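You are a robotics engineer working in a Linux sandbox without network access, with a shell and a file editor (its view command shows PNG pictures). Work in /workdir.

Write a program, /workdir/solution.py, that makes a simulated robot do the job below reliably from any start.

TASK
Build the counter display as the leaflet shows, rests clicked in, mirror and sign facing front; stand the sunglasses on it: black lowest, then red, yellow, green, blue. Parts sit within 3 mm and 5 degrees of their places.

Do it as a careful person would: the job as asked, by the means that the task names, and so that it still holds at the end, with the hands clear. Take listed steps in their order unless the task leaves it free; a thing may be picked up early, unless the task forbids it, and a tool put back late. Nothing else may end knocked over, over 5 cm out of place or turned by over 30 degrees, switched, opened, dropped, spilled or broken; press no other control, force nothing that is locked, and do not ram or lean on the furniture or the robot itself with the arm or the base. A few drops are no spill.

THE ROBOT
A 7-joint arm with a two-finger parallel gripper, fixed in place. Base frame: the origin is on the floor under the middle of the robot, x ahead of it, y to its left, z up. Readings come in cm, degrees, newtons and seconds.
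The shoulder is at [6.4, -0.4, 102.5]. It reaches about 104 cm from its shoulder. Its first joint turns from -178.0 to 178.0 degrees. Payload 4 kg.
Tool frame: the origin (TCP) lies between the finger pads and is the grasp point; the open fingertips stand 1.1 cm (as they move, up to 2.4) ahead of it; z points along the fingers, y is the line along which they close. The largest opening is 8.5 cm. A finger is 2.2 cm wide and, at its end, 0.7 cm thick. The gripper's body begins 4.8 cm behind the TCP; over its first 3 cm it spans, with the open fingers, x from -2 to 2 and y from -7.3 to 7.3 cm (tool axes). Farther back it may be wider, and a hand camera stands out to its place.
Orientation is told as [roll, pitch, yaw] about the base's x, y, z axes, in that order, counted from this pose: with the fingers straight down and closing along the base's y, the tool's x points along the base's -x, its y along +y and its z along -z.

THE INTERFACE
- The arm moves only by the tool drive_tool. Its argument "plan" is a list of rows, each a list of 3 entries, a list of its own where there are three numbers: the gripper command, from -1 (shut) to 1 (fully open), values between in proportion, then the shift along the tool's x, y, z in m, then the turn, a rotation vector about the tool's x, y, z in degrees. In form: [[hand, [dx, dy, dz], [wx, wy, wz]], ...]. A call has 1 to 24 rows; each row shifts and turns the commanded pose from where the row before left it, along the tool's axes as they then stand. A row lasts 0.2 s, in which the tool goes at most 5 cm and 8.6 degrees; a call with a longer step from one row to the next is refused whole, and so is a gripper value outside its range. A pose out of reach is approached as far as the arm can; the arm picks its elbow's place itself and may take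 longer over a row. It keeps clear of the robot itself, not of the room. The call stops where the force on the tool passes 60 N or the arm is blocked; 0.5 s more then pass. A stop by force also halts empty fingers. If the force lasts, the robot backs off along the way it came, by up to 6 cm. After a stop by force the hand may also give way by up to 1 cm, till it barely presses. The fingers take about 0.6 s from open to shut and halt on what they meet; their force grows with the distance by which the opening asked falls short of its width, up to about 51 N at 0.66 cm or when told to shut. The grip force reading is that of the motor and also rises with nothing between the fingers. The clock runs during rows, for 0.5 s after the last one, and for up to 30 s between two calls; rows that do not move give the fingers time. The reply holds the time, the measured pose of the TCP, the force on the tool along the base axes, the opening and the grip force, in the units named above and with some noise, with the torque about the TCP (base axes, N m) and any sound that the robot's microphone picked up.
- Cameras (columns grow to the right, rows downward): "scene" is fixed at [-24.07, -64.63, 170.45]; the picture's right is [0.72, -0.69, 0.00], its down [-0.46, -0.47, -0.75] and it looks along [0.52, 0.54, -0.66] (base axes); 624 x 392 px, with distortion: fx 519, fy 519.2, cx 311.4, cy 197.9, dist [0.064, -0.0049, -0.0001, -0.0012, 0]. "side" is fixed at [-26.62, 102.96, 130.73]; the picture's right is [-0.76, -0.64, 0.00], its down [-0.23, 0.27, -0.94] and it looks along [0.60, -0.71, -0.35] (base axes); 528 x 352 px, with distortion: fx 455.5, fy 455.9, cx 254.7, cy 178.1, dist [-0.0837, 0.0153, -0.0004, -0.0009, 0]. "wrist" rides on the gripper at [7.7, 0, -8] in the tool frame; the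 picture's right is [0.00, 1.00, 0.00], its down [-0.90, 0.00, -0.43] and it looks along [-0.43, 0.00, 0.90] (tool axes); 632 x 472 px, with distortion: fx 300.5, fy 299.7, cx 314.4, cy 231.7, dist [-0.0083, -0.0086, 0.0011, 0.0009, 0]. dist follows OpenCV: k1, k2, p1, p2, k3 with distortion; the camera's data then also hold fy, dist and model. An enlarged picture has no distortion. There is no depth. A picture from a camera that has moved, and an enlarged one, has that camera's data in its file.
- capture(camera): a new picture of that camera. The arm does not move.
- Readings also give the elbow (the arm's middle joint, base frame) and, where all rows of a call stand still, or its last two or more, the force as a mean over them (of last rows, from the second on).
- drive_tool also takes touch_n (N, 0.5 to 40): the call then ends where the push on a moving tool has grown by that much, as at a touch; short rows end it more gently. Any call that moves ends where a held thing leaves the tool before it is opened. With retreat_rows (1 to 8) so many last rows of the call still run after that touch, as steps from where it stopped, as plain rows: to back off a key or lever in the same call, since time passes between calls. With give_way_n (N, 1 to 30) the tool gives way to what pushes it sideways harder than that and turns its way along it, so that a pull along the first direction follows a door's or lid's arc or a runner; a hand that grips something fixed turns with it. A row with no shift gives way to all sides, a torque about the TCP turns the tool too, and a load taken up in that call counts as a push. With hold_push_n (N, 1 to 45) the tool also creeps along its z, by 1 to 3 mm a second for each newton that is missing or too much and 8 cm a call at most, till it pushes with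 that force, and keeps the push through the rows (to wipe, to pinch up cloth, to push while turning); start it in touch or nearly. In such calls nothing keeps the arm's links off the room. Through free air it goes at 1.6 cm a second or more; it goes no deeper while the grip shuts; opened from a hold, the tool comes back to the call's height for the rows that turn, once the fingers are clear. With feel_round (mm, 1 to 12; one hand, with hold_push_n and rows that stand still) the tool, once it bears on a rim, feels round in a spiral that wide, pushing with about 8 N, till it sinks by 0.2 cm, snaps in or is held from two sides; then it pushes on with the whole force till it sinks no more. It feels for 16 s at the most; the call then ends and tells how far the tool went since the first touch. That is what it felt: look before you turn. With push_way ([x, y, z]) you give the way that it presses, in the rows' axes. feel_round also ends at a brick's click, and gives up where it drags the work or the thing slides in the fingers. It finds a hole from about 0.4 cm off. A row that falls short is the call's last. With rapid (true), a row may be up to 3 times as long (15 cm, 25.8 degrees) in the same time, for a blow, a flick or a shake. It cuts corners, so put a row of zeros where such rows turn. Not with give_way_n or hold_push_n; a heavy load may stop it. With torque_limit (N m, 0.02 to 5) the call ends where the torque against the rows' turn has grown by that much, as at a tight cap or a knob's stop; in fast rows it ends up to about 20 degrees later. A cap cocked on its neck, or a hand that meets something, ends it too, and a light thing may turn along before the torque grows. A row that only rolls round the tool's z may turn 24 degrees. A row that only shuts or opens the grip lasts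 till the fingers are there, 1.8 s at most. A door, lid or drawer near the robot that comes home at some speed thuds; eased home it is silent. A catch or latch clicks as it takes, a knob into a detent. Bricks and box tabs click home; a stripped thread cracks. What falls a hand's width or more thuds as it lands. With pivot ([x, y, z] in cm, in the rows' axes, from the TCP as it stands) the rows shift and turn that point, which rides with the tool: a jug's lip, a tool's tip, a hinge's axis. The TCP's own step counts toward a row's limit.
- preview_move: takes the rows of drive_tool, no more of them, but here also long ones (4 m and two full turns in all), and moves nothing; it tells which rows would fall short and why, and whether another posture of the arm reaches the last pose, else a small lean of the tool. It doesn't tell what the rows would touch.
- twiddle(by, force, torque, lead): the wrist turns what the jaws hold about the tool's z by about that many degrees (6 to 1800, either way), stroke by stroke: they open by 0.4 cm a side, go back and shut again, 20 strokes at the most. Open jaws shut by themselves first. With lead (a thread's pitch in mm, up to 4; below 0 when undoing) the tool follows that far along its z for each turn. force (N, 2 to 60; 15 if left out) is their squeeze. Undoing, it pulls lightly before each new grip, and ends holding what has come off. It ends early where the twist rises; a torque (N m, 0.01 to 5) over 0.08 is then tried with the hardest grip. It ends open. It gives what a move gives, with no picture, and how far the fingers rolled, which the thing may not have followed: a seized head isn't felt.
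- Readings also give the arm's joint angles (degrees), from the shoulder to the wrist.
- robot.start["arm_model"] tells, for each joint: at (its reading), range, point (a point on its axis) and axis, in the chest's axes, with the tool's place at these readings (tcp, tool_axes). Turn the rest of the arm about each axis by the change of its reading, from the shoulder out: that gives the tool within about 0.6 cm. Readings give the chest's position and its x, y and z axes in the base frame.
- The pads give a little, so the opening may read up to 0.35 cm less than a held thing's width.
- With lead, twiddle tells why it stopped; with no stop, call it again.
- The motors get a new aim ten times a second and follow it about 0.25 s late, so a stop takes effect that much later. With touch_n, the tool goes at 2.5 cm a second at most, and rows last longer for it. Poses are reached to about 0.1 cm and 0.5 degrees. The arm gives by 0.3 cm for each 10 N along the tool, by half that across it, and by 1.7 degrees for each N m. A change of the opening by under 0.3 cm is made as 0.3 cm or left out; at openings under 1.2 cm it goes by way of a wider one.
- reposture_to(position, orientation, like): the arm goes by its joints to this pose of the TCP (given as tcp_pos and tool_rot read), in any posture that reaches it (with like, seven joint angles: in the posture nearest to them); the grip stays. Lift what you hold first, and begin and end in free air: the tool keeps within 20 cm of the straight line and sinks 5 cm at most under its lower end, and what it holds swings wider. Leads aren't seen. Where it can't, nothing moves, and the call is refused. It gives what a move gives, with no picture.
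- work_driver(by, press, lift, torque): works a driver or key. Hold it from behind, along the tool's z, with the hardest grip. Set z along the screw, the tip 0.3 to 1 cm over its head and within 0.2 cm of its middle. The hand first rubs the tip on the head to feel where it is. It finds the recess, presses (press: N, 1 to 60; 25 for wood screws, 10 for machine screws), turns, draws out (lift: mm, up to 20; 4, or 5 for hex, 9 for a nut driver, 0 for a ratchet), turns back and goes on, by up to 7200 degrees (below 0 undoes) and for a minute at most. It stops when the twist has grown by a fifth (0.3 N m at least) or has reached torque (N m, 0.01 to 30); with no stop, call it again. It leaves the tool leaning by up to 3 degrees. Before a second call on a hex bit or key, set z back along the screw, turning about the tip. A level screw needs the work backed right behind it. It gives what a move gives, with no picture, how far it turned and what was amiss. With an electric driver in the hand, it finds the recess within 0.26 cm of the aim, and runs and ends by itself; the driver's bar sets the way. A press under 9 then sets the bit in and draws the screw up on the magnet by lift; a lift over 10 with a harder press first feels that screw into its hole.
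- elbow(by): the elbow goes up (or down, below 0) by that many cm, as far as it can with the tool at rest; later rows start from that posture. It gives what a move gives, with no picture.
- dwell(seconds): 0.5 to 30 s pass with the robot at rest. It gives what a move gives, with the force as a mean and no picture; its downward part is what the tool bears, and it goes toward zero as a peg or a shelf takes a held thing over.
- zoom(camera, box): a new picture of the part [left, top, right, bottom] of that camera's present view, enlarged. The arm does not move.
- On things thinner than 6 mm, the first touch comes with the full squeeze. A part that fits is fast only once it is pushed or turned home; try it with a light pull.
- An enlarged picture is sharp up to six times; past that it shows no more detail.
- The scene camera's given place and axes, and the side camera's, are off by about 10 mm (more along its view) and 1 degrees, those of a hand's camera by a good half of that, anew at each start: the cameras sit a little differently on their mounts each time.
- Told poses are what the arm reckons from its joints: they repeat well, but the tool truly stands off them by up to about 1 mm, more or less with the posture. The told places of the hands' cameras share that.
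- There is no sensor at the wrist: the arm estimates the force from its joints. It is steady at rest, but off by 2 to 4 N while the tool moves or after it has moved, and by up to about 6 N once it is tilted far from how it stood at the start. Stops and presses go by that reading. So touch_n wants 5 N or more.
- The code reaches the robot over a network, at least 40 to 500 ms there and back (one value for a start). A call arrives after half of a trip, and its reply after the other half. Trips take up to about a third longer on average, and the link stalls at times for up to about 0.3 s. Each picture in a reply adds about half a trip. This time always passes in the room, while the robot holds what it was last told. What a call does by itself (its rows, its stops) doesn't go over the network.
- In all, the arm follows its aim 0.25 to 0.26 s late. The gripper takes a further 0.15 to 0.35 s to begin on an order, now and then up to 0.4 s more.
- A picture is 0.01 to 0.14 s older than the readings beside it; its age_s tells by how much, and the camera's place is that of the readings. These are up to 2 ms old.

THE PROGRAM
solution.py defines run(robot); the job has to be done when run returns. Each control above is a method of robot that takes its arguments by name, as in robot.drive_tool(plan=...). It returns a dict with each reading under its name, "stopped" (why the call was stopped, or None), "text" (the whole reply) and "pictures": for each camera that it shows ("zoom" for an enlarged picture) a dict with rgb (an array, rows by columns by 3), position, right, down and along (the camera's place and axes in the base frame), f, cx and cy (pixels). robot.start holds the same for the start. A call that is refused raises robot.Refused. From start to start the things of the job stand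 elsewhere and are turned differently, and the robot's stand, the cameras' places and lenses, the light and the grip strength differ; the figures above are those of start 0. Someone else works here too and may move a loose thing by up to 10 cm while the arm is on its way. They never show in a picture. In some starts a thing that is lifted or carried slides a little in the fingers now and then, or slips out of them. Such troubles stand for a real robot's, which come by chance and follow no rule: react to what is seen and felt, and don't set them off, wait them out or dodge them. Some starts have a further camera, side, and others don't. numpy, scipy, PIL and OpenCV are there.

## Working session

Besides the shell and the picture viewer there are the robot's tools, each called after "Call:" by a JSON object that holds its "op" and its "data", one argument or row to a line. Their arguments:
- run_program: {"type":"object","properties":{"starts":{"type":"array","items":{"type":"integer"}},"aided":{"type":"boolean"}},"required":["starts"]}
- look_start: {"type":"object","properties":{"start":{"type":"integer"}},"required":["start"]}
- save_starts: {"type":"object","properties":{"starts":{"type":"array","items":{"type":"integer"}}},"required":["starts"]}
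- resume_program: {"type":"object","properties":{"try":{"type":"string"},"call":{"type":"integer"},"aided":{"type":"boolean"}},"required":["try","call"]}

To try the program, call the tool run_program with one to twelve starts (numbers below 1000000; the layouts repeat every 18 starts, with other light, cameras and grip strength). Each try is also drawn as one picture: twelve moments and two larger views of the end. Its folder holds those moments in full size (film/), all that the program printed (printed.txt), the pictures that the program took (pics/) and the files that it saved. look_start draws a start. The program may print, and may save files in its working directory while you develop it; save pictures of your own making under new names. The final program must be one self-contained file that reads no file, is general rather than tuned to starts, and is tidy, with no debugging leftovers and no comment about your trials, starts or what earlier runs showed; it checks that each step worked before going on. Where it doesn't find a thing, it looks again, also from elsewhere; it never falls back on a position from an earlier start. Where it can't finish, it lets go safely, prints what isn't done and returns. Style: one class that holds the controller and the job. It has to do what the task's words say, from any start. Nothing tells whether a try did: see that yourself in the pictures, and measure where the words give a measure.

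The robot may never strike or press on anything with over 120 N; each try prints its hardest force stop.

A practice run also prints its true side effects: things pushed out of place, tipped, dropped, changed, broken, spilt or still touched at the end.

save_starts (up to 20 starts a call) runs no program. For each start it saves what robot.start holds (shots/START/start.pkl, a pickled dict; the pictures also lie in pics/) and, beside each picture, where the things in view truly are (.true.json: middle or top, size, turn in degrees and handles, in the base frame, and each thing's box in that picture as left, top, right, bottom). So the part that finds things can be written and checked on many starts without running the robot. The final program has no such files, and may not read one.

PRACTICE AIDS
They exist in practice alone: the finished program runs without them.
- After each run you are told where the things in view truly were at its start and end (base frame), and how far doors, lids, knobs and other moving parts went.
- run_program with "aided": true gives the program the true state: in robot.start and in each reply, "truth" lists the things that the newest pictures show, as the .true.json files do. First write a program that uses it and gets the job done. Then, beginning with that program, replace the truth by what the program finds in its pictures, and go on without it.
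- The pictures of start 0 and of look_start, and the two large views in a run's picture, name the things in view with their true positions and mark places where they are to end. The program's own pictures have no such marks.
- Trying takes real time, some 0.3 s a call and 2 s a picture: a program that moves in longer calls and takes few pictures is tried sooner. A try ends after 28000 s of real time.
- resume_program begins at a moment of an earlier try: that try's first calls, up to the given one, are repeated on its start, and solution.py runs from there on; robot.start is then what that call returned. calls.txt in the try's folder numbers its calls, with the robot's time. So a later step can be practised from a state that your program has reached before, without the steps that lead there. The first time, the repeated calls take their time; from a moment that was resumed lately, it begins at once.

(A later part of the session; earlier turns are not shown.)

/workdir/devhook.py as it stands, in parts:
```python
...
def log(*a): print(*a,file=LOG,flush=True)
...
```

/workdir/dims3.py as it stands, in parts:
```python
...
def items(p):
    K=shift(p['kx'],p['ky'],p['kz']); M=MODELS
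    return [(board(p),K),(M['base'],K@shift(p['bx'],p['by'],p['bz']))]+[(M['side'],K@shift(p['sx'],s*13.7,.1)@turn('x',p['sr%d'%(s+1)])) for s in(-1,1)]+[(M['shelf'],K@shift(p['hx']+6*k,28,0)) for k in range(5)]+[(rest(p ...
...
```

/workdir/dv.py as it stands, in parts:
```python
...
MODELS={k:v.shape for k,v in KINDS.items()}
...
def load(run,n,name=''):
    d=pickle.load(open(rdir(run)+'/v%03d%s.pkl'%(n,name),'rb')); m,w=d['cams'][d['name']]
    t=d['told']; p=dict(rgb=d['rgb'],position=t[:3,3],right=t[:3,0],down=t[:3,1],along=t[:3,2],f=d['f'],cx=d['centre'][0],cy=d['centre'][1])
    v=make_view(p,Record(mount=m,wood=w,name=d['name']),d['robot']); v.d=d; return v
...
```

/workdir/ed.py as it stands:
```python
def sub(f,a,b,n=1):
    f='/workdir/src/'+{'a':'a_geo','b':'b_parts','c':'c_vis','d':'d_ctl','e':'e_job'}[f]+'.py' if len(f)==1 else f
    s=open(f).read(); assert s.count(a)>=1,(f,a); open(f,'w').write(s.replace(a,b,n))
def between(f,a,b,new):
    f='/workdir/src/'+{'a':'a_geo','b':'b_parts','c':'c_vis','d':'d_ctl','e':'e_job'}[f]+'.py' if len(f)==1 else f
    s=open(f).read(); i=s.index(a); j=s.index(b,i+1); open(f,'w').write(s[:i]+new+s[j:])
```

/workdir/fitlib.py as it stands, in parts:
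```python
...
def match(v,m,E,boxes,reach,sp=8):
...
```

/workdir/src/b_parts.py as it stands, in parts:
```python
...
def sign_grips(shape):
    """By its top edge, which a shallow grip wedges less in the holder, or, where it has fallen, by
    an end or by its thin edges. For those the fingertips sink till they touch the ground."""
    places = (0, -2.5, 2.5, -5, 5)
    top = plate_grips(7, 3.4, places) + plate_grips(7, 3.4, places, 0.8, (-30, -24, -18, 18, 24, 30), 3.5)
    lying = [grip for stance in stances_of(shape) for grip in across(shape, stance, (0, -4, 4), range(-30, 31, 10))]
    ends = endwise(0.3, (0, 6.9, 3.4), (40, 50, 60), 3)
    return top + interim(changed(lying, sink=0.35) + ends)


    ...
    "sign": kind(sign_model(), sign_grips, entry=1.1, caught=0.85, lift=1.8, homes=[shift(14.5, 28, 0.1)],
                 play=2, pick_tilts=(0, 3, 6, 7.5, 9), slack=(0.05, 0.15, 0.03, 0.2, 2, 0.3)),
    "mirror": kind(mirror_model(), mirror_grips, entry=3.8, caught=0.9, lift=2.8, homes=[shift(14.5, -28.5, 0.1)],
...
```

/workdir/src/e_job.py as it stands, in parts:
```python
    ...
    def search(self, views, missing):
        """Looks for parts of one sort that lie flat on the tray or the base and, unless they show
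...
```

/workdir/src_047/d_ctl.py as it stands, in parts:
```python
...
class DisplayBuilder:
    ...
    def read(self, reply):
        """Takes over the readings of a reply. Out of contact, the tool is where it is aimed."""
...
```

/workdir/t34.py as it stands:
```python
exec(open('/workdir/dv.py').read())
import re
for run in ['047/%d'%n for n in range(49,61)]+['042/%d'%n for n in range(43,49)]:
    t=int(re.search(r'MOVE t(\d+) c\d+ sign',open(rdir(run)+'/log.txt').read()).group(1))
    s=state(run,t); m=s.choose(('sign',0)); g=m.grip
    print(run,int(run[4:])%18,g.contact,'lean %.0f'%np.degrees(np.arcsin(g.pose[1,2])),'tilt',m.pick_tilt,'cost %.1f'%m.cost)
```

Call:
{"op": "resume_program", "data": {
  "try": "047_start49",
  "call": 337
}}

```text
start 49: the program ran to its end; ended at 693 s after 136 calls; force stops 0; side effects: none; picture: runs/052_start49/film.png
truly, at the start (base frame, cm): stepped side middle [65.1, 21.2, 84.3], turned -90.0 degrees; stepped side middle [65.1, -6.2, 84.3], turned -90.0 degrees; display shelf middle [49.8, 35.5, 75.6], turned -90.0 degrees; black display sunglasses middle [68.1, -17.7, 77.3], turned -90.0 degrees; display shelf middle [55.8, 35.5, 75.6], turned -90.0 degrees; red display sunglasses middle [50.1, -17.7, 77.3], turned -90.0 degrees; display shelf middle [60.9, 32.3, 75.6], turned -87.0 degrees; yellow display sunglasses middle [74.1, -17.7, 77.3], turned -90.0 degrees; display shelf middle [67.8, 35.5, 75.6], turned -90.0 degrees; green display sunglasses middle [56.1, -17.7, 77.3], turned -90.0 degrees; display shelf middle [73.8, 35.5, 75.6], turned -90.0 degrees; blue display sunglasses middle [62.1, -17.7, 77.3], turned -90.0 degrees; display mirror middle [79.8, -21.0, 80.5],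 turned -90.0 degrees; name sign middle [79.8, 35.5, 76.7], turned -90.0 degrees; nose rest middle [50.3, -30.5, 77.6], turned -90.0 degrees; nose rest middle [56.3, -30.5, 77.6], turned -90.0 degrees
truly, at the end (base frame, cm): stepped side middle [66.1, 15.7, 84.7], turned -90.0 degrees; stepped side middle [66.2, -0.7, 84.7], turned -90.0 degrees; display shelf middle [55.6, 7.5, 78.8], turned -90.0 degrees; black display sunglasses middle [68.2, -17.7, 77.3], turned -90.0 degrees; display shelf middle [69.9, 7.5, 87.2], turned -90.0 degrees; red display sunglasses middle [50.2, -17.8, 77.3], turned -90.0 degrees; display shelf middle [65.2, 7.5, 84.4], turned -90.0 degrees; yellow display sunglasses middle [74.2, -17.7, 77.3], turned -90.0 degrees; display shelf middle [60.3, 7.5, 81.6], turned -90.0 degrees; green display sunglasses middle [56.2, -17.7, 77.3], turned -90.0 degrees; display shelf middle [74.7, 7.5, 90.0], turned -90.0 degrees; blue display sunglasses middle [62.2, -17.7, 77.3], turned -90.0 degrees; display mirror middle [79.8, -21.0, 80.5], turned -90.0 degrees; name sign middle [52.0, 7.5, 77.1], turned -90.0 degrees; nose rest middle [55.5, 7.5, 80.8], turned -89.0 degrees; nose rest middle [60.2, 7.5, 83.6], turned -90.0 degrees
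2 9 True calls 3 w 0.31 [-0.06  0.07  0.74]
5 9 True calls 4 w 0.31 [ 0.24 -0.01  0.63]
7 10.5 True calls 4 w 0.31 [0.03 0.03 0.38]
2 10.5 True calls 3 w 0.31 [-0.19  0.03  0.35]
5 10.5 True calls 6 w 0.31 [0.12 0.01 0.34]
-1 9 True calls 2 w 0.31 [-0.31  0.02  0.46]
7 9 True calls 4 w 0.31 [0.17 0.02 0.52]
2 9 True calls 4 w 0.31 [0.1  0.04 0.76]
2 9 True calls 2 w 0.31 [-0.14 -0.05  0.62]
True
notes  real 400
```

```bash
cd /workdir && export OMP_NUM_THREADS=1 && python3 - <<'EOF'
exec(open('ed.py').read())
sub('b','pick_tilts=(0, 3, 6, 7.5, 9),','pick_tilts=(0, 3, 6, 7.5, 9, 11),')
sub('b','0.8, (-30, -24, -18, 18, 24, 30), 3.5)','0.8, range(-30, 31, 6), 3)')
EOF
python3 t34.py; python3 - <<'EOF'
import json,glob
print(glob.glob('/workdir/start0/pics/*'))
print(open('/workdir/start0/pics/000_scene.json').read()[:1500])
EOF
```

```text
047/49 13 [ 0.   -2.34  3.03] lean 24 tilt 9.0 cost 15.4
047/50 14 [ 0.   -2.42  3.01] lean 12 tilt 7.5 cost 11.4
047/51 15 [ 0.   -2.42  3.01] lean 12 tilt 7.5 cost 11.7
047/52 16 [ 0.   -2.34  2.67] lean 12 tilt 9.0 cost 12.3
047/53 17 [ 0.   -2.38  3.02] lean 18 tilt 9.0 cost 12.8
047/54 0 [0.   2.42 3.01] lean -12 tilt 7.5 cost 11.9
047/55 1 [ 0.   -2.42  3.01] lean 12 tilt 9.0 cost 12.6
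047/56 2 [ 0.   -2.34  2.67] lean 12 tilt 9.0 cost 12.1
047/57 3 [ 0.   -2.38  3.02] lean 18 tilt 9.0 cost 13.5
047/58 4 [ 0.   -2.42  3.01] lean 12 tilt 9.0 cost 12.6
047/59 5 [ 0.   -2.42  3.01] lean 12 tilt 9.0 cost 13.7
047/60 6 [ 0.   -2.34  3.03] lean 24 tilt 11.0 cost 16.9
042/43 7 [0.   5.   2.65] lean 0 tilt 7.5 cost 12.2
042/44 8 [ 0.   -2.34  2.67] lean 12 tilt 9.0 cost 12.6
042/45 9 [ 0.   -2.34  2.67] lean 12 tilt 9.0 cost 12.3
042/46 10 [ 0.   -2.42  3.01] lean 12 tilt 7.5 cost 12.6
042/47 11 [ 0.   -2.34  2.67] lean 12 tilt 7.5 cost 10.1
042/48 12 [ 0.   -2.42  3.01] lean 12 tilt 7.5 cost 12.2
['/workdir/start0/pics/000_scene.png', '/workdir/start0/pics/000_wrist.json', '/workdir/start0/pics/000_scene.json', '/workdir/start0/pics/000_wrist.png', '/workdir/start0/pics/000_side.json', '/workdir/start0/pics/000_side.png']
{"position": [-24.07, -64.63, 170.45], "right": [0.7198, -0.6942, 0.0], "down": [-0.4577, -0.4746, -0.7519], "along": [0.5219, 0.5412, -0.6593], "f": 519.0, "cx": 311.4, "cy": 197.9, "fy": 519.2, "dist": [0.064, -0.0049, -0.0001, -0.0012, 0], "model": "radial", "age_s": 0.102}
```

```bash
cd /workdir && export OMP_NUM_THREADS=1 && python3 - <<'EOF'
exec(open('ed.py').read())
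sub('b','0.8, range(-30, 31, 6), 3)','0.8, range(-30, 31, 6), 3.8)')
EOF
python3 t34.py
```

```text
047/49 13 [ 0.   -2.34  3.03] lean 24 tilt 9.0 cost 16.2
047/50 14 [ 0.   -2.34  2.67] lean 12 tilt 9.0 cost 11.7
047/51 15 [ 0.   -2.34  2.67] lean 12 tilt 9.0 cost 12.1
047/52 16 [ 0.   -2.34  2.67] lean 12 tilt 9.0 cost 12.3
047/53 17 [ 0.   -2.38  3.02] lean 18 tilt 9.0 cost 13.6
047/54 0 [0.   2.34 2.67] lean -12 tilt 9.0 cost 12.1
047/55 1 [ 0.   -5.    2.65] lean 0 tilt 9.0 cost 13.2
047/56 2 [ 0.   -2.34  2.67] lean 12 tilt 9.0 cost 12.1
047/57 3 [ 0.   -2.38  3.02] lean 18 tilt 9.0 cost 14.3
047/58 4 [0.   5.   2.65] lean 0 tilt 9.0 cost 12.6
047/59 5 [ 0.   -2.42  3.01] lean 12 tilt 9.0 cost 14.5
047/60 6 [ 0.   -2.34  3.03] lean 24 tilt 11.0 cost 17.7
042/43 7 [0.   5.   2.65] lean 0 tilt 7.5 cost 12.2
042/44 8 [ 0.   -2.34  2.67] lean 12 tilt 9.0 cost 12.6
042/45 9 [ 0.   -2.34  2.67] lean 12 tilt 9.0 cost 12.3
042/46 10 [ 0.   -2.34  2.67] lean 12 tilt 9.0 cost 12.7
042/47 11 [ 0.   -2.34  2.67] lean 12 tilt 7.5 cost 10.1
042/48 12 [ 0.   -2.34  2.67] lean 12 tilt 9.0 cost 12.4
```

View /workdir/start0/pics/000_scene.png

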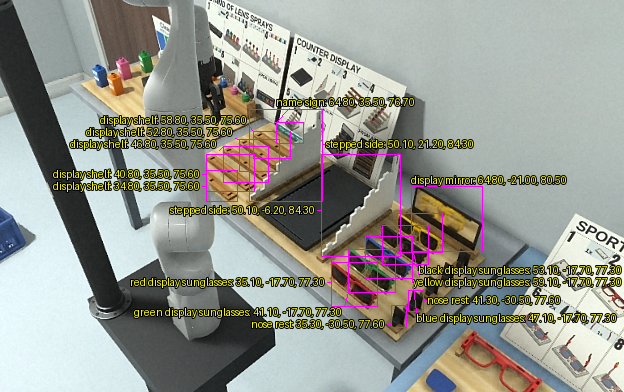

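View /workdir/runs/047_start57/film.png

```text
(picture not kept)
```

```bash
cd /workdir && export OMP_NUM_THREADS=1 && sed -n 100,117p src/b_parts.py && python3 - <<'EOF'
exec(open('/workdir/dv.py').read())
d=pickle.load(open(sorted(glob.glob('runs/034_start30/v???.pkl'))[-1],'rb'))
for t in d['truth'][:16]: print({k:v for k,v in t.items() if k!='box'})
e=MODELS['glasses'].edges.reshape(-1,3); print(e.min(0),e.max(0))
EOF
awk '/MOVE.*glasses 0/{f=1} f' runs/034_start30/log.txt | grep -E "MOVE|seen|held|lowered|seated" | cut -c1-150 | head -42
```

```text
def glasses_model():
    outline = np.array(mirrored([
        (0, 3.5), (0.62, 3.35), (0.9, 2.2), (1.33, 0.85), (1.85, 0.26), (2.7, 0.03), (4.2, 0),
        (5.45, 0.2), (6.0, 0.62), (6.3, 1.55), (6.45, 3.45), (6.8, 3.45), (6.8, 4.25),
        (6.4, 4.25), (6.1, 4.6), (5.1, 4.8), (3.3, 4.82), (1.5, 4.77), (0.9, 4.6), (0.65, 4.2),
        (0, 4.2)]))
    frame = plate_edges(outline, 0, 0.2)
    frame[..., 0] += 0.0135 * frame[..., 1] ** 2 - 0.35
    lenses = [(-0.5, -0.15, 1.1 * s, 3.8 * s, 0.2, 4.7) for s in (-1, 1)]
    lenses += [(-0.2, 0.15, 3.8 * s, 6.1 * s, 0.4, 4.6) for s in (-1, 1)]
    temples = [plate_edges([(x, y), (x + 0.22, y), (tip + 0.22, -0.37 * y), (tip, -0.37 * y), (x, y)], 2, 0.32)
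               + (0, 0, 3.88) for x, y, tip in ((0.5, 6.7, 0.42), (0.58, -6.7, 0.76))]
    pieces = lenses + [(0.52, 0.9, -6.6, 6.6, 3.58, 4.18)]
    return model("black", pieces, [frame] + temples, "smoked", spine=(0.2, 0, 4.1))


{'name': 'stepped side', 'centre': [51.1, 10.7, 84.7], 'size': [0.6, 26.0, 18.6], 'yaw': -90.0, 'tilt': 0, 'foot_top_z': [75.4, 94.0]}
{'name': 'stepped side', 'centre': [51.2, -5.7, 84.7], 'size': [0.6, 26.0, 18.6], 'yaw': -90.0, 'tilt': 0, 'foot_top_z': [75.4, 94.0]}
{'name': 'display shelf', 'centre': [40.6, 2.6, 78.8], 'size': [19.0, 3.0, 1.5], 'yaw': -90.0, 'tilt': 0, 'foot_top_z': [78.1, 79.6]}
{'name': 'black display sunglasses', 'centre': [40.1, 2.4, 81.4], 'size': [13.6, 1.1, 4.8], 'yaw': -90.0, 'tilt': 4, 'foot_top_z': [79.0, 83.9]}
{'name': 'display shelf', 'centre': [45.4, 2.6, 81.6], 'size': [19.0, 3.0, 1.5], 'yaw': -90.0, 'tilt': 0, 'foot_top_z': [80.9, 82.4]}
{'name': 'red display sunglasses', 'centre': [44.9, 2.5, 84.2], 'size': [13.6, 1.1, 4.8], 'yaw': -89.0, 'tilt': 4, 'foot_top_z': [81.8, 86.7]}
{'name': 'display shelf', 'centre': [59.7, 2.5, 90.0], 'size': [19.0, 3.0, 1.5], 'yaw': -90.0, 'tilt': 0, 'foot_top_z': [89.3, 90.8]}
{'name': 'yellow display sunglasses', 'centre': [49.7, 2.5, 87.0], 'size': [13.6, 1.1, 4.8], 'yaw': -90.0, 'tilt': 2, 'foot_top_z': [84.6, 89.5]}
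{'name': 'display shelf', 'centre': [55.0, 2.6, 87.2], 'size': [19.0, 3.0, 1.5], 'yaw': -90.0, 'tilt': 0, 'foot_top_z': [86.5, 88.0]}
{'name': 'green display sunglasses', 'centre': [54.5, 2.6, 89.8], 'size': [13.6, 1.1, 4.8], 'yaw': -90.0, 'tilt': 5, 'foot_top_z': [87.4, 92.3]}
{'name': 'display shelf', 'centre': [50.2, 2.6, 84.4], 'size': [19.0, 3.0, 1.5], 'yaw': -90.0, 'tilt': 0, 'foot_top_z': [83.7, 85.2]}
{'name': 'blue display sunglasses', 'centre': [59.3, 2.6, 92.6], 'size': [13.6, 1.1, 4.8], 'yaw': -88.0, 'tilt': 3, 'foot_top_z': [90.2, 95.1]}
{'name': 'display mirror', 'centre': [63.2, 2.6, 95.8], 'size': [19.0, 0.3, 11.0], 'yaw': -90.0, 'tilt': 0, 'foot_top_z': [90.3, 101.3]}
{'name': 'name sign', 'centre': [37.1, 2.5, 77.1], 'size': [14.0, 0.3, 3.4], 'yaw': -90.0, 'tilt': 0, 'foot_top_z': [75.4, 78.8]}
{'name': 'nose rest', 'centre': [40.5, 2.6, 80.8], 'size': [2.8, 2.0, 4.9], 'yaw': -90.0, 'tilt': 0, 'foot_top_z': [78.3, 83.2]}
{'name': 'nose rest', 'centre': [45.3, 2.6, 83.6], 'size': [2.8, 2.0, 4.9], 'yaw': -90.0, 'tilt': 0, 'foot_top_z': [81.1, 86.0]}
[-0.55 -6.8   0.  ] [0.98 6.8  4.82]
MOVE t518 c398 glasses 0 from [2.69 -25.17 -0.04 | -0.0 4.2 -0.5] grip 1.3 [ 0.25 -3.6   3.75] dir [ 0.  0. -1.] cam [-0. -1.  0.] tilts 2 3 cost 0.0 
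   seen glasses True 0.60/0.34 472 [0.13 0.03 0.00 | 0.0 -0.5 0.1] TRUE[-0.35  0.01  0.1 ] y-90 t6
   held True 0.54/0.41 0.58/0.44 595  [0.20 0.05 0.06 | 0.7 -1.3 -0.3] TRUE[-0.28 -0.05  0.09] y-90 t4
   held True 0.55/0.42 0.57/0.45 659  [0.04 -0.01 0.02 | -0.1 -0.4 -0.1] TRUE[-0.3  -0.02  0.04] y-89 t3
   lowered left -0.07 F [1.9 0.4 4.1] lat [ 0.03 -0.03]
   seated True 0.54/0.41 826 [0.04 -0.09 0.03 | -0.0 2.3 -0.1] TRUE[-0.29  0.04 -0.04] y-90 t4
MOVE t547 c422 glasses 1 from [-15.30 -25.20 -0.00 | 0.0 3.8 -0.1] grip 1.3 [ 0.25 -3.6   3.75] dir [ 0.  0. -1.] cam [-0. -1.  0.] tilts 2 3 cost 0.0
   seen glasses True 0.64/0.38 457 [0.03 0.05 0.02 | 0.1 0.7 -0.2] TRUE[-0.29  0.05  0.04] y-90 t6
   held True 0.61/0.49 0.62/0.50 604  [0.26 -0.03 -0.01 | -0.1 -1.7 -1.3] TRUE[-0.26  0.04  0.03] y-91 t4
   held True 0.61/0.48 0.61/0.46 672  [0.03 0.03 0.03 | 0.2 -0.5 0.1] TRUE[-0.28  0.06 -0.02] y-89 t2
   lowered left -0.04 F [-0.4  0.   5.3] lat [ 0.07 -0.06]
   seated True 0.62/0.48 820 [-0.01 -0.08 0.04 | -0.4 2.8 0.1] TRUE[-0.32  0.07 -0.01] y-89 t4
MOVE t574 c444 glasses 2 from [8.67 -25.21 0.01 | 0.2 4.0 0.3] grip 1.3 [ 0.25 -3.6   3.75] dir [ 0.  0. -1.] cam [-0. -1.  0.] tilts 2 3 cost 0.0 
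   seen glasses True 0.64/0.35 458 [0.01 -0.02 0.01 | 0.0 1.2 -0.7] TRUE[-0.28  0.09  0.03] y-90 t6
   held True 0.60/0.50 0.60/0.50 611  [0.13 0.05 0.02 | 0.2 -0.9 0.2] TRUE[-0.34  0.09  0.03] y-89 t3
   held True 0.60/0.48 0.59/0.48 686  [0.06 0.00 0.02 | -0.1 -0.6 -0.0] TRUE[-0.31  0.03  0.03] y-90 t3
   lowered left -0.02 F [-0.1  2.2  5. ] lat [ 0.07 -0.05]
   seated True 0.64/0.52 845 [0.04 -0.10 0.02 | -0.1 1.6 -0.9] TRUE[-0.32  0.14 -0.06] y-90 t2
MOVE t604 c469 glasses 3 from [-9.33 -25.18 -0.02 | 0.1 4.2 -0.3] grip 1.3 [ 0.25 -3.6   3.75] dir [ 0.  0. -1.] cam [-0. -1.  0.] tilts 2 3 cost 0.0 
   seen glasses True 0.65/0.37 452 [-0.00 0.01 0.02 | 0.0 1.2 -0.1] TRUE[-0.27  0.06  0.06] y-90 t6
   held True 0.63/0.54 0.63/0.53 633  [0.17 0.02 0.03 | 0.2 0.0 -1.2] TRUE[-0.32  0.05 -0.04] y-91 t2
   held True 0.60/0.49 0.60/0.49 694  [0.05 -0.01 0.00 | -0.1 -0.6 -0.0] TRUE[-0.32  0.07  0.03] y-89 t3
   lowered left -0.02 F [-1.6  0.7  3.2] lat [-0.04  0.02]
   seated True 0.63/0.51 823 [-0.04 -0.01 0.04 | -0.4 3.3 -0.1] TRUE[-0.33  0.14 -0.05] y-90 t5
MOVE t630 c489 glasses 4 from [-3.30 -25.18 -0.06 | 0.0 3.5 -0.3] grip 0.4 [-0.23  3.    4.52] dir [ 0.  0. -1.] cam [-0. -1.  0.] tilts 2 7 cost 9.4 
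   seen glasses True 0.64/0.22 410 [0.17 -0.02 0.02 | 0.0 -0.4 0.1] TRUE[-0.38  0.07  0.09] y-90 t6
   held True 0.57/0.44 0.60/0.46 652  [0.01 0.20 -0.08 | 1.7 -0.2 -2.2] TRUE[-0.33  0.06 -0.13] y-91 t8
   held True 0.59/0.43 0.59/0.43 695  [-0.06 0.10 -0.10 | 1.2 0.4 0.4] TRUE[-0.26  0.07 -0.08] y-89 t7
   lowered left 0.02 F [0.7 0.9 5.3] lat [0.08 0.01]
   seated True 0.59/0.46 833 [0.07 0.07 0.05 | -0.2 1.7 1.3] TRUE[-0.31  0.04 -0.04] y-88 t3
   seated True 0.74/0.53 148 [0.08 0.04 -0.05 | -0.1 0.3 0.1] TRUE[-0.02  0.03 -0.04] y-90 t0
   seated True 0.59/0.56 492 [0.12 -0.01 0.02 | 0.1 -0.4 0.1] TRUE[-0.05  0.15  0.03] y-90 t0
   seated True 0.57/0.56 400 [0.07 -0.04 -0.03 | 0.1 1.7 0.2] TRUE[-0.33 -0.03 -0.01] y-90 t4
   seated True 0.62/0.50 449 [0.24 -0.02 -0.03 | -0.0 -0.4 0.4] TRUE[-0.3  -0.   -0.02] y-89 t4
   seated True 0.64/0.31 490 [0.13 -0.15 -0.01 | -0.2 0.4 -0.6] TRUE[-0.32  0.15 -0.03] y-90 t2
   seated True 0.59/0.35 544 [-0.01 -0.04 -0.01 | 0.1 2.5 0.5] TRUE[-0.28  0.15 -0.02] y-90 t5
   seated True 0.57/0.39 601 [0.07 0.10 0.01 | 0.3 0.9 1.4] TRUE[-0.23  0.03 -0.02] y-88 t3
```

```bash
cd /workdir && export OMP_NUM_THREADS=1 && cat > t35.py <<'EOF'
import pickle,glob,re,collections,numpy as np
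R=collections.defaultdict(list)
for r in sorted(glob.glob('runs/03[24]_start*')):
    T={}
    for f in sorted(glob.glob(r+'/v???.pkl'))[-8:]:
        for t in pickle.load(open(f,'rb'))['truth']: T[t['name'],round(t['centre'][2]/1.4),round(t['centre'][1]/8)]=t
    T=list(T.values()); sides=[t for t in T if 'side' in t['name']]
    if len(sides)<2: continue
    c=np.mean([t['centre'] for t in sides],0)
    for k,col in enumerate(('black','red','yellow','green','blue')):
        g=[t for t in T if col in t['name'] and abs(t['centre'][2]-81.4-2.8*k)<.3]
        if g: g=g[0]; R[col].append((g['centre'][0]-(c[0]-10.6+4.8*k),g['centre'][1]-c[1],g['tilt'],g['yaw']+90))
for col,v in R.items():
    v=np.array(v); print(col,len(v),'mean',v.mean(0).round(2),'sd',v.std(0).round(2),'tilts',sorted(v[:,2].astype(int).tolist()),'y',np.sort(v[:,1]).round(2).tolist())
# what the program itself saw, against the truth
D=collections.defaultdict(list)
for r in sorted(glob.glob('runs/03[24]_start*')):
    cur=None
    for l in open(r+'/log.txt'):
        m=re.match(r'MOVE \S+ \S+ (\w+) (\d)',l)
        if m: cur=(m.group(1),int(m.group(2))==4); n=0
        m=re.search(r'(held|seated) True.*\[(.*)\|(.*)\] TRUE\[(.*)\] y(\S+) t(\d+)',l)
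        if m and cur and cur[0]=='glasses':
            n+=1
            if n<=3: D[cur,m.group(1),n].append([*map(float,m.group(2).split()),*map(float,m.group(3).split()),*map(float,m.group(4).split()),float(m.group(5))+90,int(m.group(6))])
np.set_printoptions(precision=2,suppress=True,linewidth=200)
for k,v in D.items():
    if len(v)>8: print(k,len(v),'\n  mean',np.mean(v,0),'\n  sd  ',np.std(v,0))
EOF
python3 t35.py
```

```text
black 16 mean [-0.42 -0.08  3.19  0.06] sd [0.04 0.1  0.81 0.24] tilts [2, 2, 2, 2, 3, 3, 3, 3, 3, 4, 4, 4, 4, 4, 4, 4] y [-0.2, -0.2, -0.2, -0.2, -0.15, -0.1, -0.1, -0.1, -0.1, -0.1, -0.05, -0.05, -0.0, 0.0, 0.0, 0.2]
red 16 mean [-0.42 -0.04  3.44  0.62] sd [0.04 0.08 0.86 0.48] tilts [2, 2, 3, 3, 3, 3, 3, 3, 3, 4, 4, 4, 4, 4, 5, 5] y [-0.15, -0.15, -0.1, -0.1, -0.1, -0.1, -0.1, -0.05, -0.0, -0.0, 0.0, 0.0, 0.0, 0.0, 0.1, 0.1]
yellow 16 mean [-0.42 -0.02  2.94  0.25] sd [0.05 0.07 0.83 0.43] tilts [2, 2, 2, 2, 2, 3, 3, 3, 3, 3, 3, 3, 3, 4, 4, 5] y [-0.15, -0.1, -0.1, -0.1, -0.05, -0.05, -0.0, 0.0, 0.0, 0.0, 0.0, 0.0, 0.0, 0.1, 0.1, 0.1]
green 16 mean [-0.44 -0.02  3.5   0.56] sd [0.04 0.07 1.12 0.5 ] tilts [1, 2, 2, 3, 3, 3, 3, 4, 4, 4, 4, 4, 4, 5, 5, 5] y [-0.1, -0.1, -0.1, -0.1, -0.1, -0.05, -0.05, -0.0, -0.0, 0.0, 0.0, 0.0, 0.0, 0.05, 0.1, 0.1]
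blue 16 mean [-0.47 -0.    3.56  0.75] sd [0.05 0.05 0.5  0.56] tilts [3, 3, 3, 3, 3, 3, 3, 4, 4, 4, 4, 4, 4, 4, 4, 4] y [-0.1, -0.1, -0.05, -0.05, -0.0, -0.0, -0.0, 0.0, 0.0, 0.0, 0.0, 0.0, 0.0, 0.05, 0.1, 0.1]
(('glasses', False), 'held', 1) 64 
  mean [ 0.11  0.04 -0.01 -0.01 -0.72 -0.66 -0.21 -0.   -0.03 -0.28  3.56] 
  sd   [0.08 0.07 0.09 0.79 0.54 0.71 0.09 0.1  0.06 0.82 0.73]
(('glasses', False), 'held', 2) 64 
  mean [ 0.02  0.02  0.01 -0.03 -0.27 -0.05 -0.22 -0.   -0.03  0.39  3.02] 
  sd   [0.04 0.05 0.04 0.38 0.33 0.15 0.08 0.09 0.04 0.49 0.48]
(('glasses', False), 'seated', 3) 64 
  mean [ 0.04 -0.04  0.02  0.02  2.17 -0.06 -0.21  0.01 -0.03  0.38  3.27] 
  sd   [0.04 0.06 0.02 0.24 0.63 0.32 0.08 0.08 0.03 0.48 0.94]
(('glasses', True), 'held', 1) 17 
  mean [ 0.02  0.04 -0.    0.49 -0.78 -1.22 -0.22  0.02 -0.03 -0.53  8.12] 
  sd   [0.05 0.12 0.15 0.9  0.9  0.83 0.06 0.07 0.06 0.98 0.96]
(('glasses', True), 'held', 2) 17 
  mean [-0.    0.01 -0.01  0.05 -0.08 -0.02 -0.21  0.01 -0.05  0.47  7.12] 
  sd   [0.05 0.04 0.04 0.46 0.67 0.2  0.06 0.07 0.06 0.61 0.47]
(('glasses', True), 'seated', 3) 16 
  mean [ 0.04 -0.    0.05 -0.01  2.21  0.54 -0.22  0.02 -0.04  0.75  3.56] 
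  sd   [0.04 0.05 0.01 0.3  0.42 0.37 0.06 0.09 0.03 0.56 0.5 ]
```

```bash
cd /workdir && export OMP_NUM_THREADS=1 && cat > t36.py <<'EOF'
import pickle,glob,re,collections,numpy as np
np.set_printoptions(precision=2,suppress=True,linewidth=200)
D=collections.defaultdict(list)
for r in sorted(glob.glob('runs/03[24]_start*')+glob.glob('runs/04[27]_start*')):
    for blk in open(r+'/log.txt').read().split('MOVE')[1:]:
        m=re.match(r' \S+ \S+ glasses (\d) .*grip (\S+) \[(.*?)\] dir \[(.*?)\] cam \[(.*?)\] tilts (\S+) (\S+)',blk)
        if not m or 'stage' in blk.split('\n')[0]: continue
        s=re.search(r'seated \w+ \S+ \d+ \[(.*?)\|(.*?)\]',blk); lo=re.search(r'lowered left (\S+) F \[(.*?)\] lat \[(.*?)\]',blk)
        H=re.findall(r'held True.*?\[(.*?)\|(.*?)\]',blk); dp=re.findall(r'disp True.*?\[(.*?)\|',blk)
        if not s or not lo or len(H)<2: continue
        f=lambda t:list(map(float,t.split()))
        key=(m.group(2),np.sign(f(m.group(3))[1]),round(f(m.group(4))[1],1),f(m.group(5))[1])
        D[key].append(f(s.group(1))[:2]+f(s.group(2))[1:]+f(lo.group(3))+[f(H[0][0])[1],f(H[1][0])[1],f(dp[1])[1],f(dp[2])[1]])
print('seated x y pitch yaw | lat x y | held1 y held2 y | disp2 y disp3 y')
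for k,v in sorted(D.items()): print(k,len(v),np.mean(v,0),'sd',np.std(v,0)[:6])
EOF
python3 t36.py
```

```text
seated x y pitch yaw | lat x y | held1 y held2 y | disp2 y disp3 y
('0.4', np.float64(-1.0), 0.0, -1.0) 2 [-0.01  0.02  2.7   0.4  -0.05  0.06  0.08  0.01 -0.02  0.01] sd [0.01 0.04 0.2  0.6  0.   0.04]
('0.4', np.float64(-1.0), 0.0, 1.0) 2 [ 0.04  0.04  1.8   0.35  0.04  0.01 -0.    0.04  0.03 -0.01] sd [0.01 0.01 0.   0.25 0.04 0.  ]
('0.4', np.float64(1.0), 0.0, -1.0) 34 [ 0.04 -0.01  2.17  0.51  0.02  0.01 -0.01  0.01 -0.    0.01] sd [0.05 0.04 0.44 0.43 0.05 0.04]
('1.3', np.float64(-1.0), 0.0, -1.0) 150 [ 0.04 -0.04  2.13 -0.05  0.02 -0.01  0.03  0.02 -0.02  0.01] sd [0.05 0.07 0.68 0.33 0.05 0.05]
('1.3', np.float64(-1.0), 0.2, -1.0) 1 [ 0.01  0.04  2.7  -0.3  -0.01  0.03 -0.02  0.06 -0.02 -0.02] sd [0. 0. 0. 0. 0. 0.]
('1.3', np.float64(1.0), 0.0, -1.0) 1 [ 0.08  0.    1.8   0.    0.03 -0.04 -0.08  0.04  0.02  0.03] sd [0. 0. 0. 0. 0. 0.]
```

```bash
cd /workdir && ls && cat build.sh && grep -n "0.55" src/*.py | head -20 && wc -l src/*.py
```

```text
build.sh
calls.py
devhook.py
dims1.py
dims2.py
dims3.py
dropruns.txt
drops.py
dv.py
e1.py
e2.py
ed.py
fitlib.py
g0.py
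hs.py
lg.sh
lib0.py
lib1.py
mk.sh
mkd.sh
mont.py
p1.py
p2.py
p3.py
p4.py
p5.py
p6.py
p7.py
p8.py
p9.py
par1.json
par2.json
par3.json
pics
pl.py
resume.py
runs
sh.py
shots
sil.py
solution.py
solution_036.py
src
src_017
src_029
src_034
src_036
src_042
src_047
src_pre38
st.py
start0
t.py
t1.py
t10.py
t11.py
t12.py
t13.py
t14.py
t15.py
t16.py
t17.py
t18.py
t19.py
t2.py
t20.py
t21.py
t22.py
t23.py
t24.py
t25.py
t26.py
t27.py
t28.py
t29.py
t3.py
t30.py
t31.py
t32.py
t33.py
t34.py
t35.py
t36.py
t4.py
t5.py
t6.py
t7.py
t8.py
t9.py
tab.py
tn.py
topng.py
v
xm.py
#!/bin/bash
cd /workdir; cat src/a_geo.py src/b_parts.py src/c_vis.py src/d_ctl.py src/e_job.py "$@" > solution.py; python3 -c "import solution"
src/a_geo.py:155:    links = np.concatenate([link(pivot + (0.2, 0.7), outer, 0.55, 1.4),
src/a_geo.py:156:                            link(outer, knuckle, 0.55, 1.2),
src/a_geo.py:158:                            link(pivot, np.array([1.32, -7.77]), 0.55, 1.95)])
src/b_parts.py:12:         "white": [(-0.8, 1.5, -0.1, 0.1, -0.55, -0.12)], "bright white": [(-0.1, 1.5, -0.1, 0.1, -0.55, -0.1)],
src/b_parts.py:14:         "black": [(-4, -0.15, -0.14, 0.12, -0.55, -0.15), (-4, -1.15, -0.14, 0.12, -0.55, 0.05)],
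src/b_parts.py:15:         "smoked": [(-4, -0.15, -0.14, 0.12, -0.55, -0.15), (-4, -0.75, -0.14, 0.08, -0.55, 0.12)],
src/b_parts.py:128:        sockets.append(rectangle(x - 0.55, x + 0.55, -38.48, -37.52, 0.9))
src/b_parts.py:275:        choices += grips("x", 0.4, (-0.23, y, 4.8), 0.55, [0], 8, stance=about((-0.23, y, 0), turn("z", 1.4 * y)))
src/c_vis.py:285:    match, seen, cells = plan_view(views, frame, 0.55 * corners[:, 2].max(), shape.body, solids)
src/e_job.py:392:            return self.hosts(place)[0].pose @ shift(-0.1 if name == "rest" else -0.55, 0, 0.9)
src/e_job.py:671:        aside = goal @ shift(0.55) @ lead @ inverse(goal)
   181 src/a_geo.py
   332 src/b_parts.py
   420 src/c_vis.py
   296 src/d_ctl.py
   880 src/e_job.py
  2109 total
```

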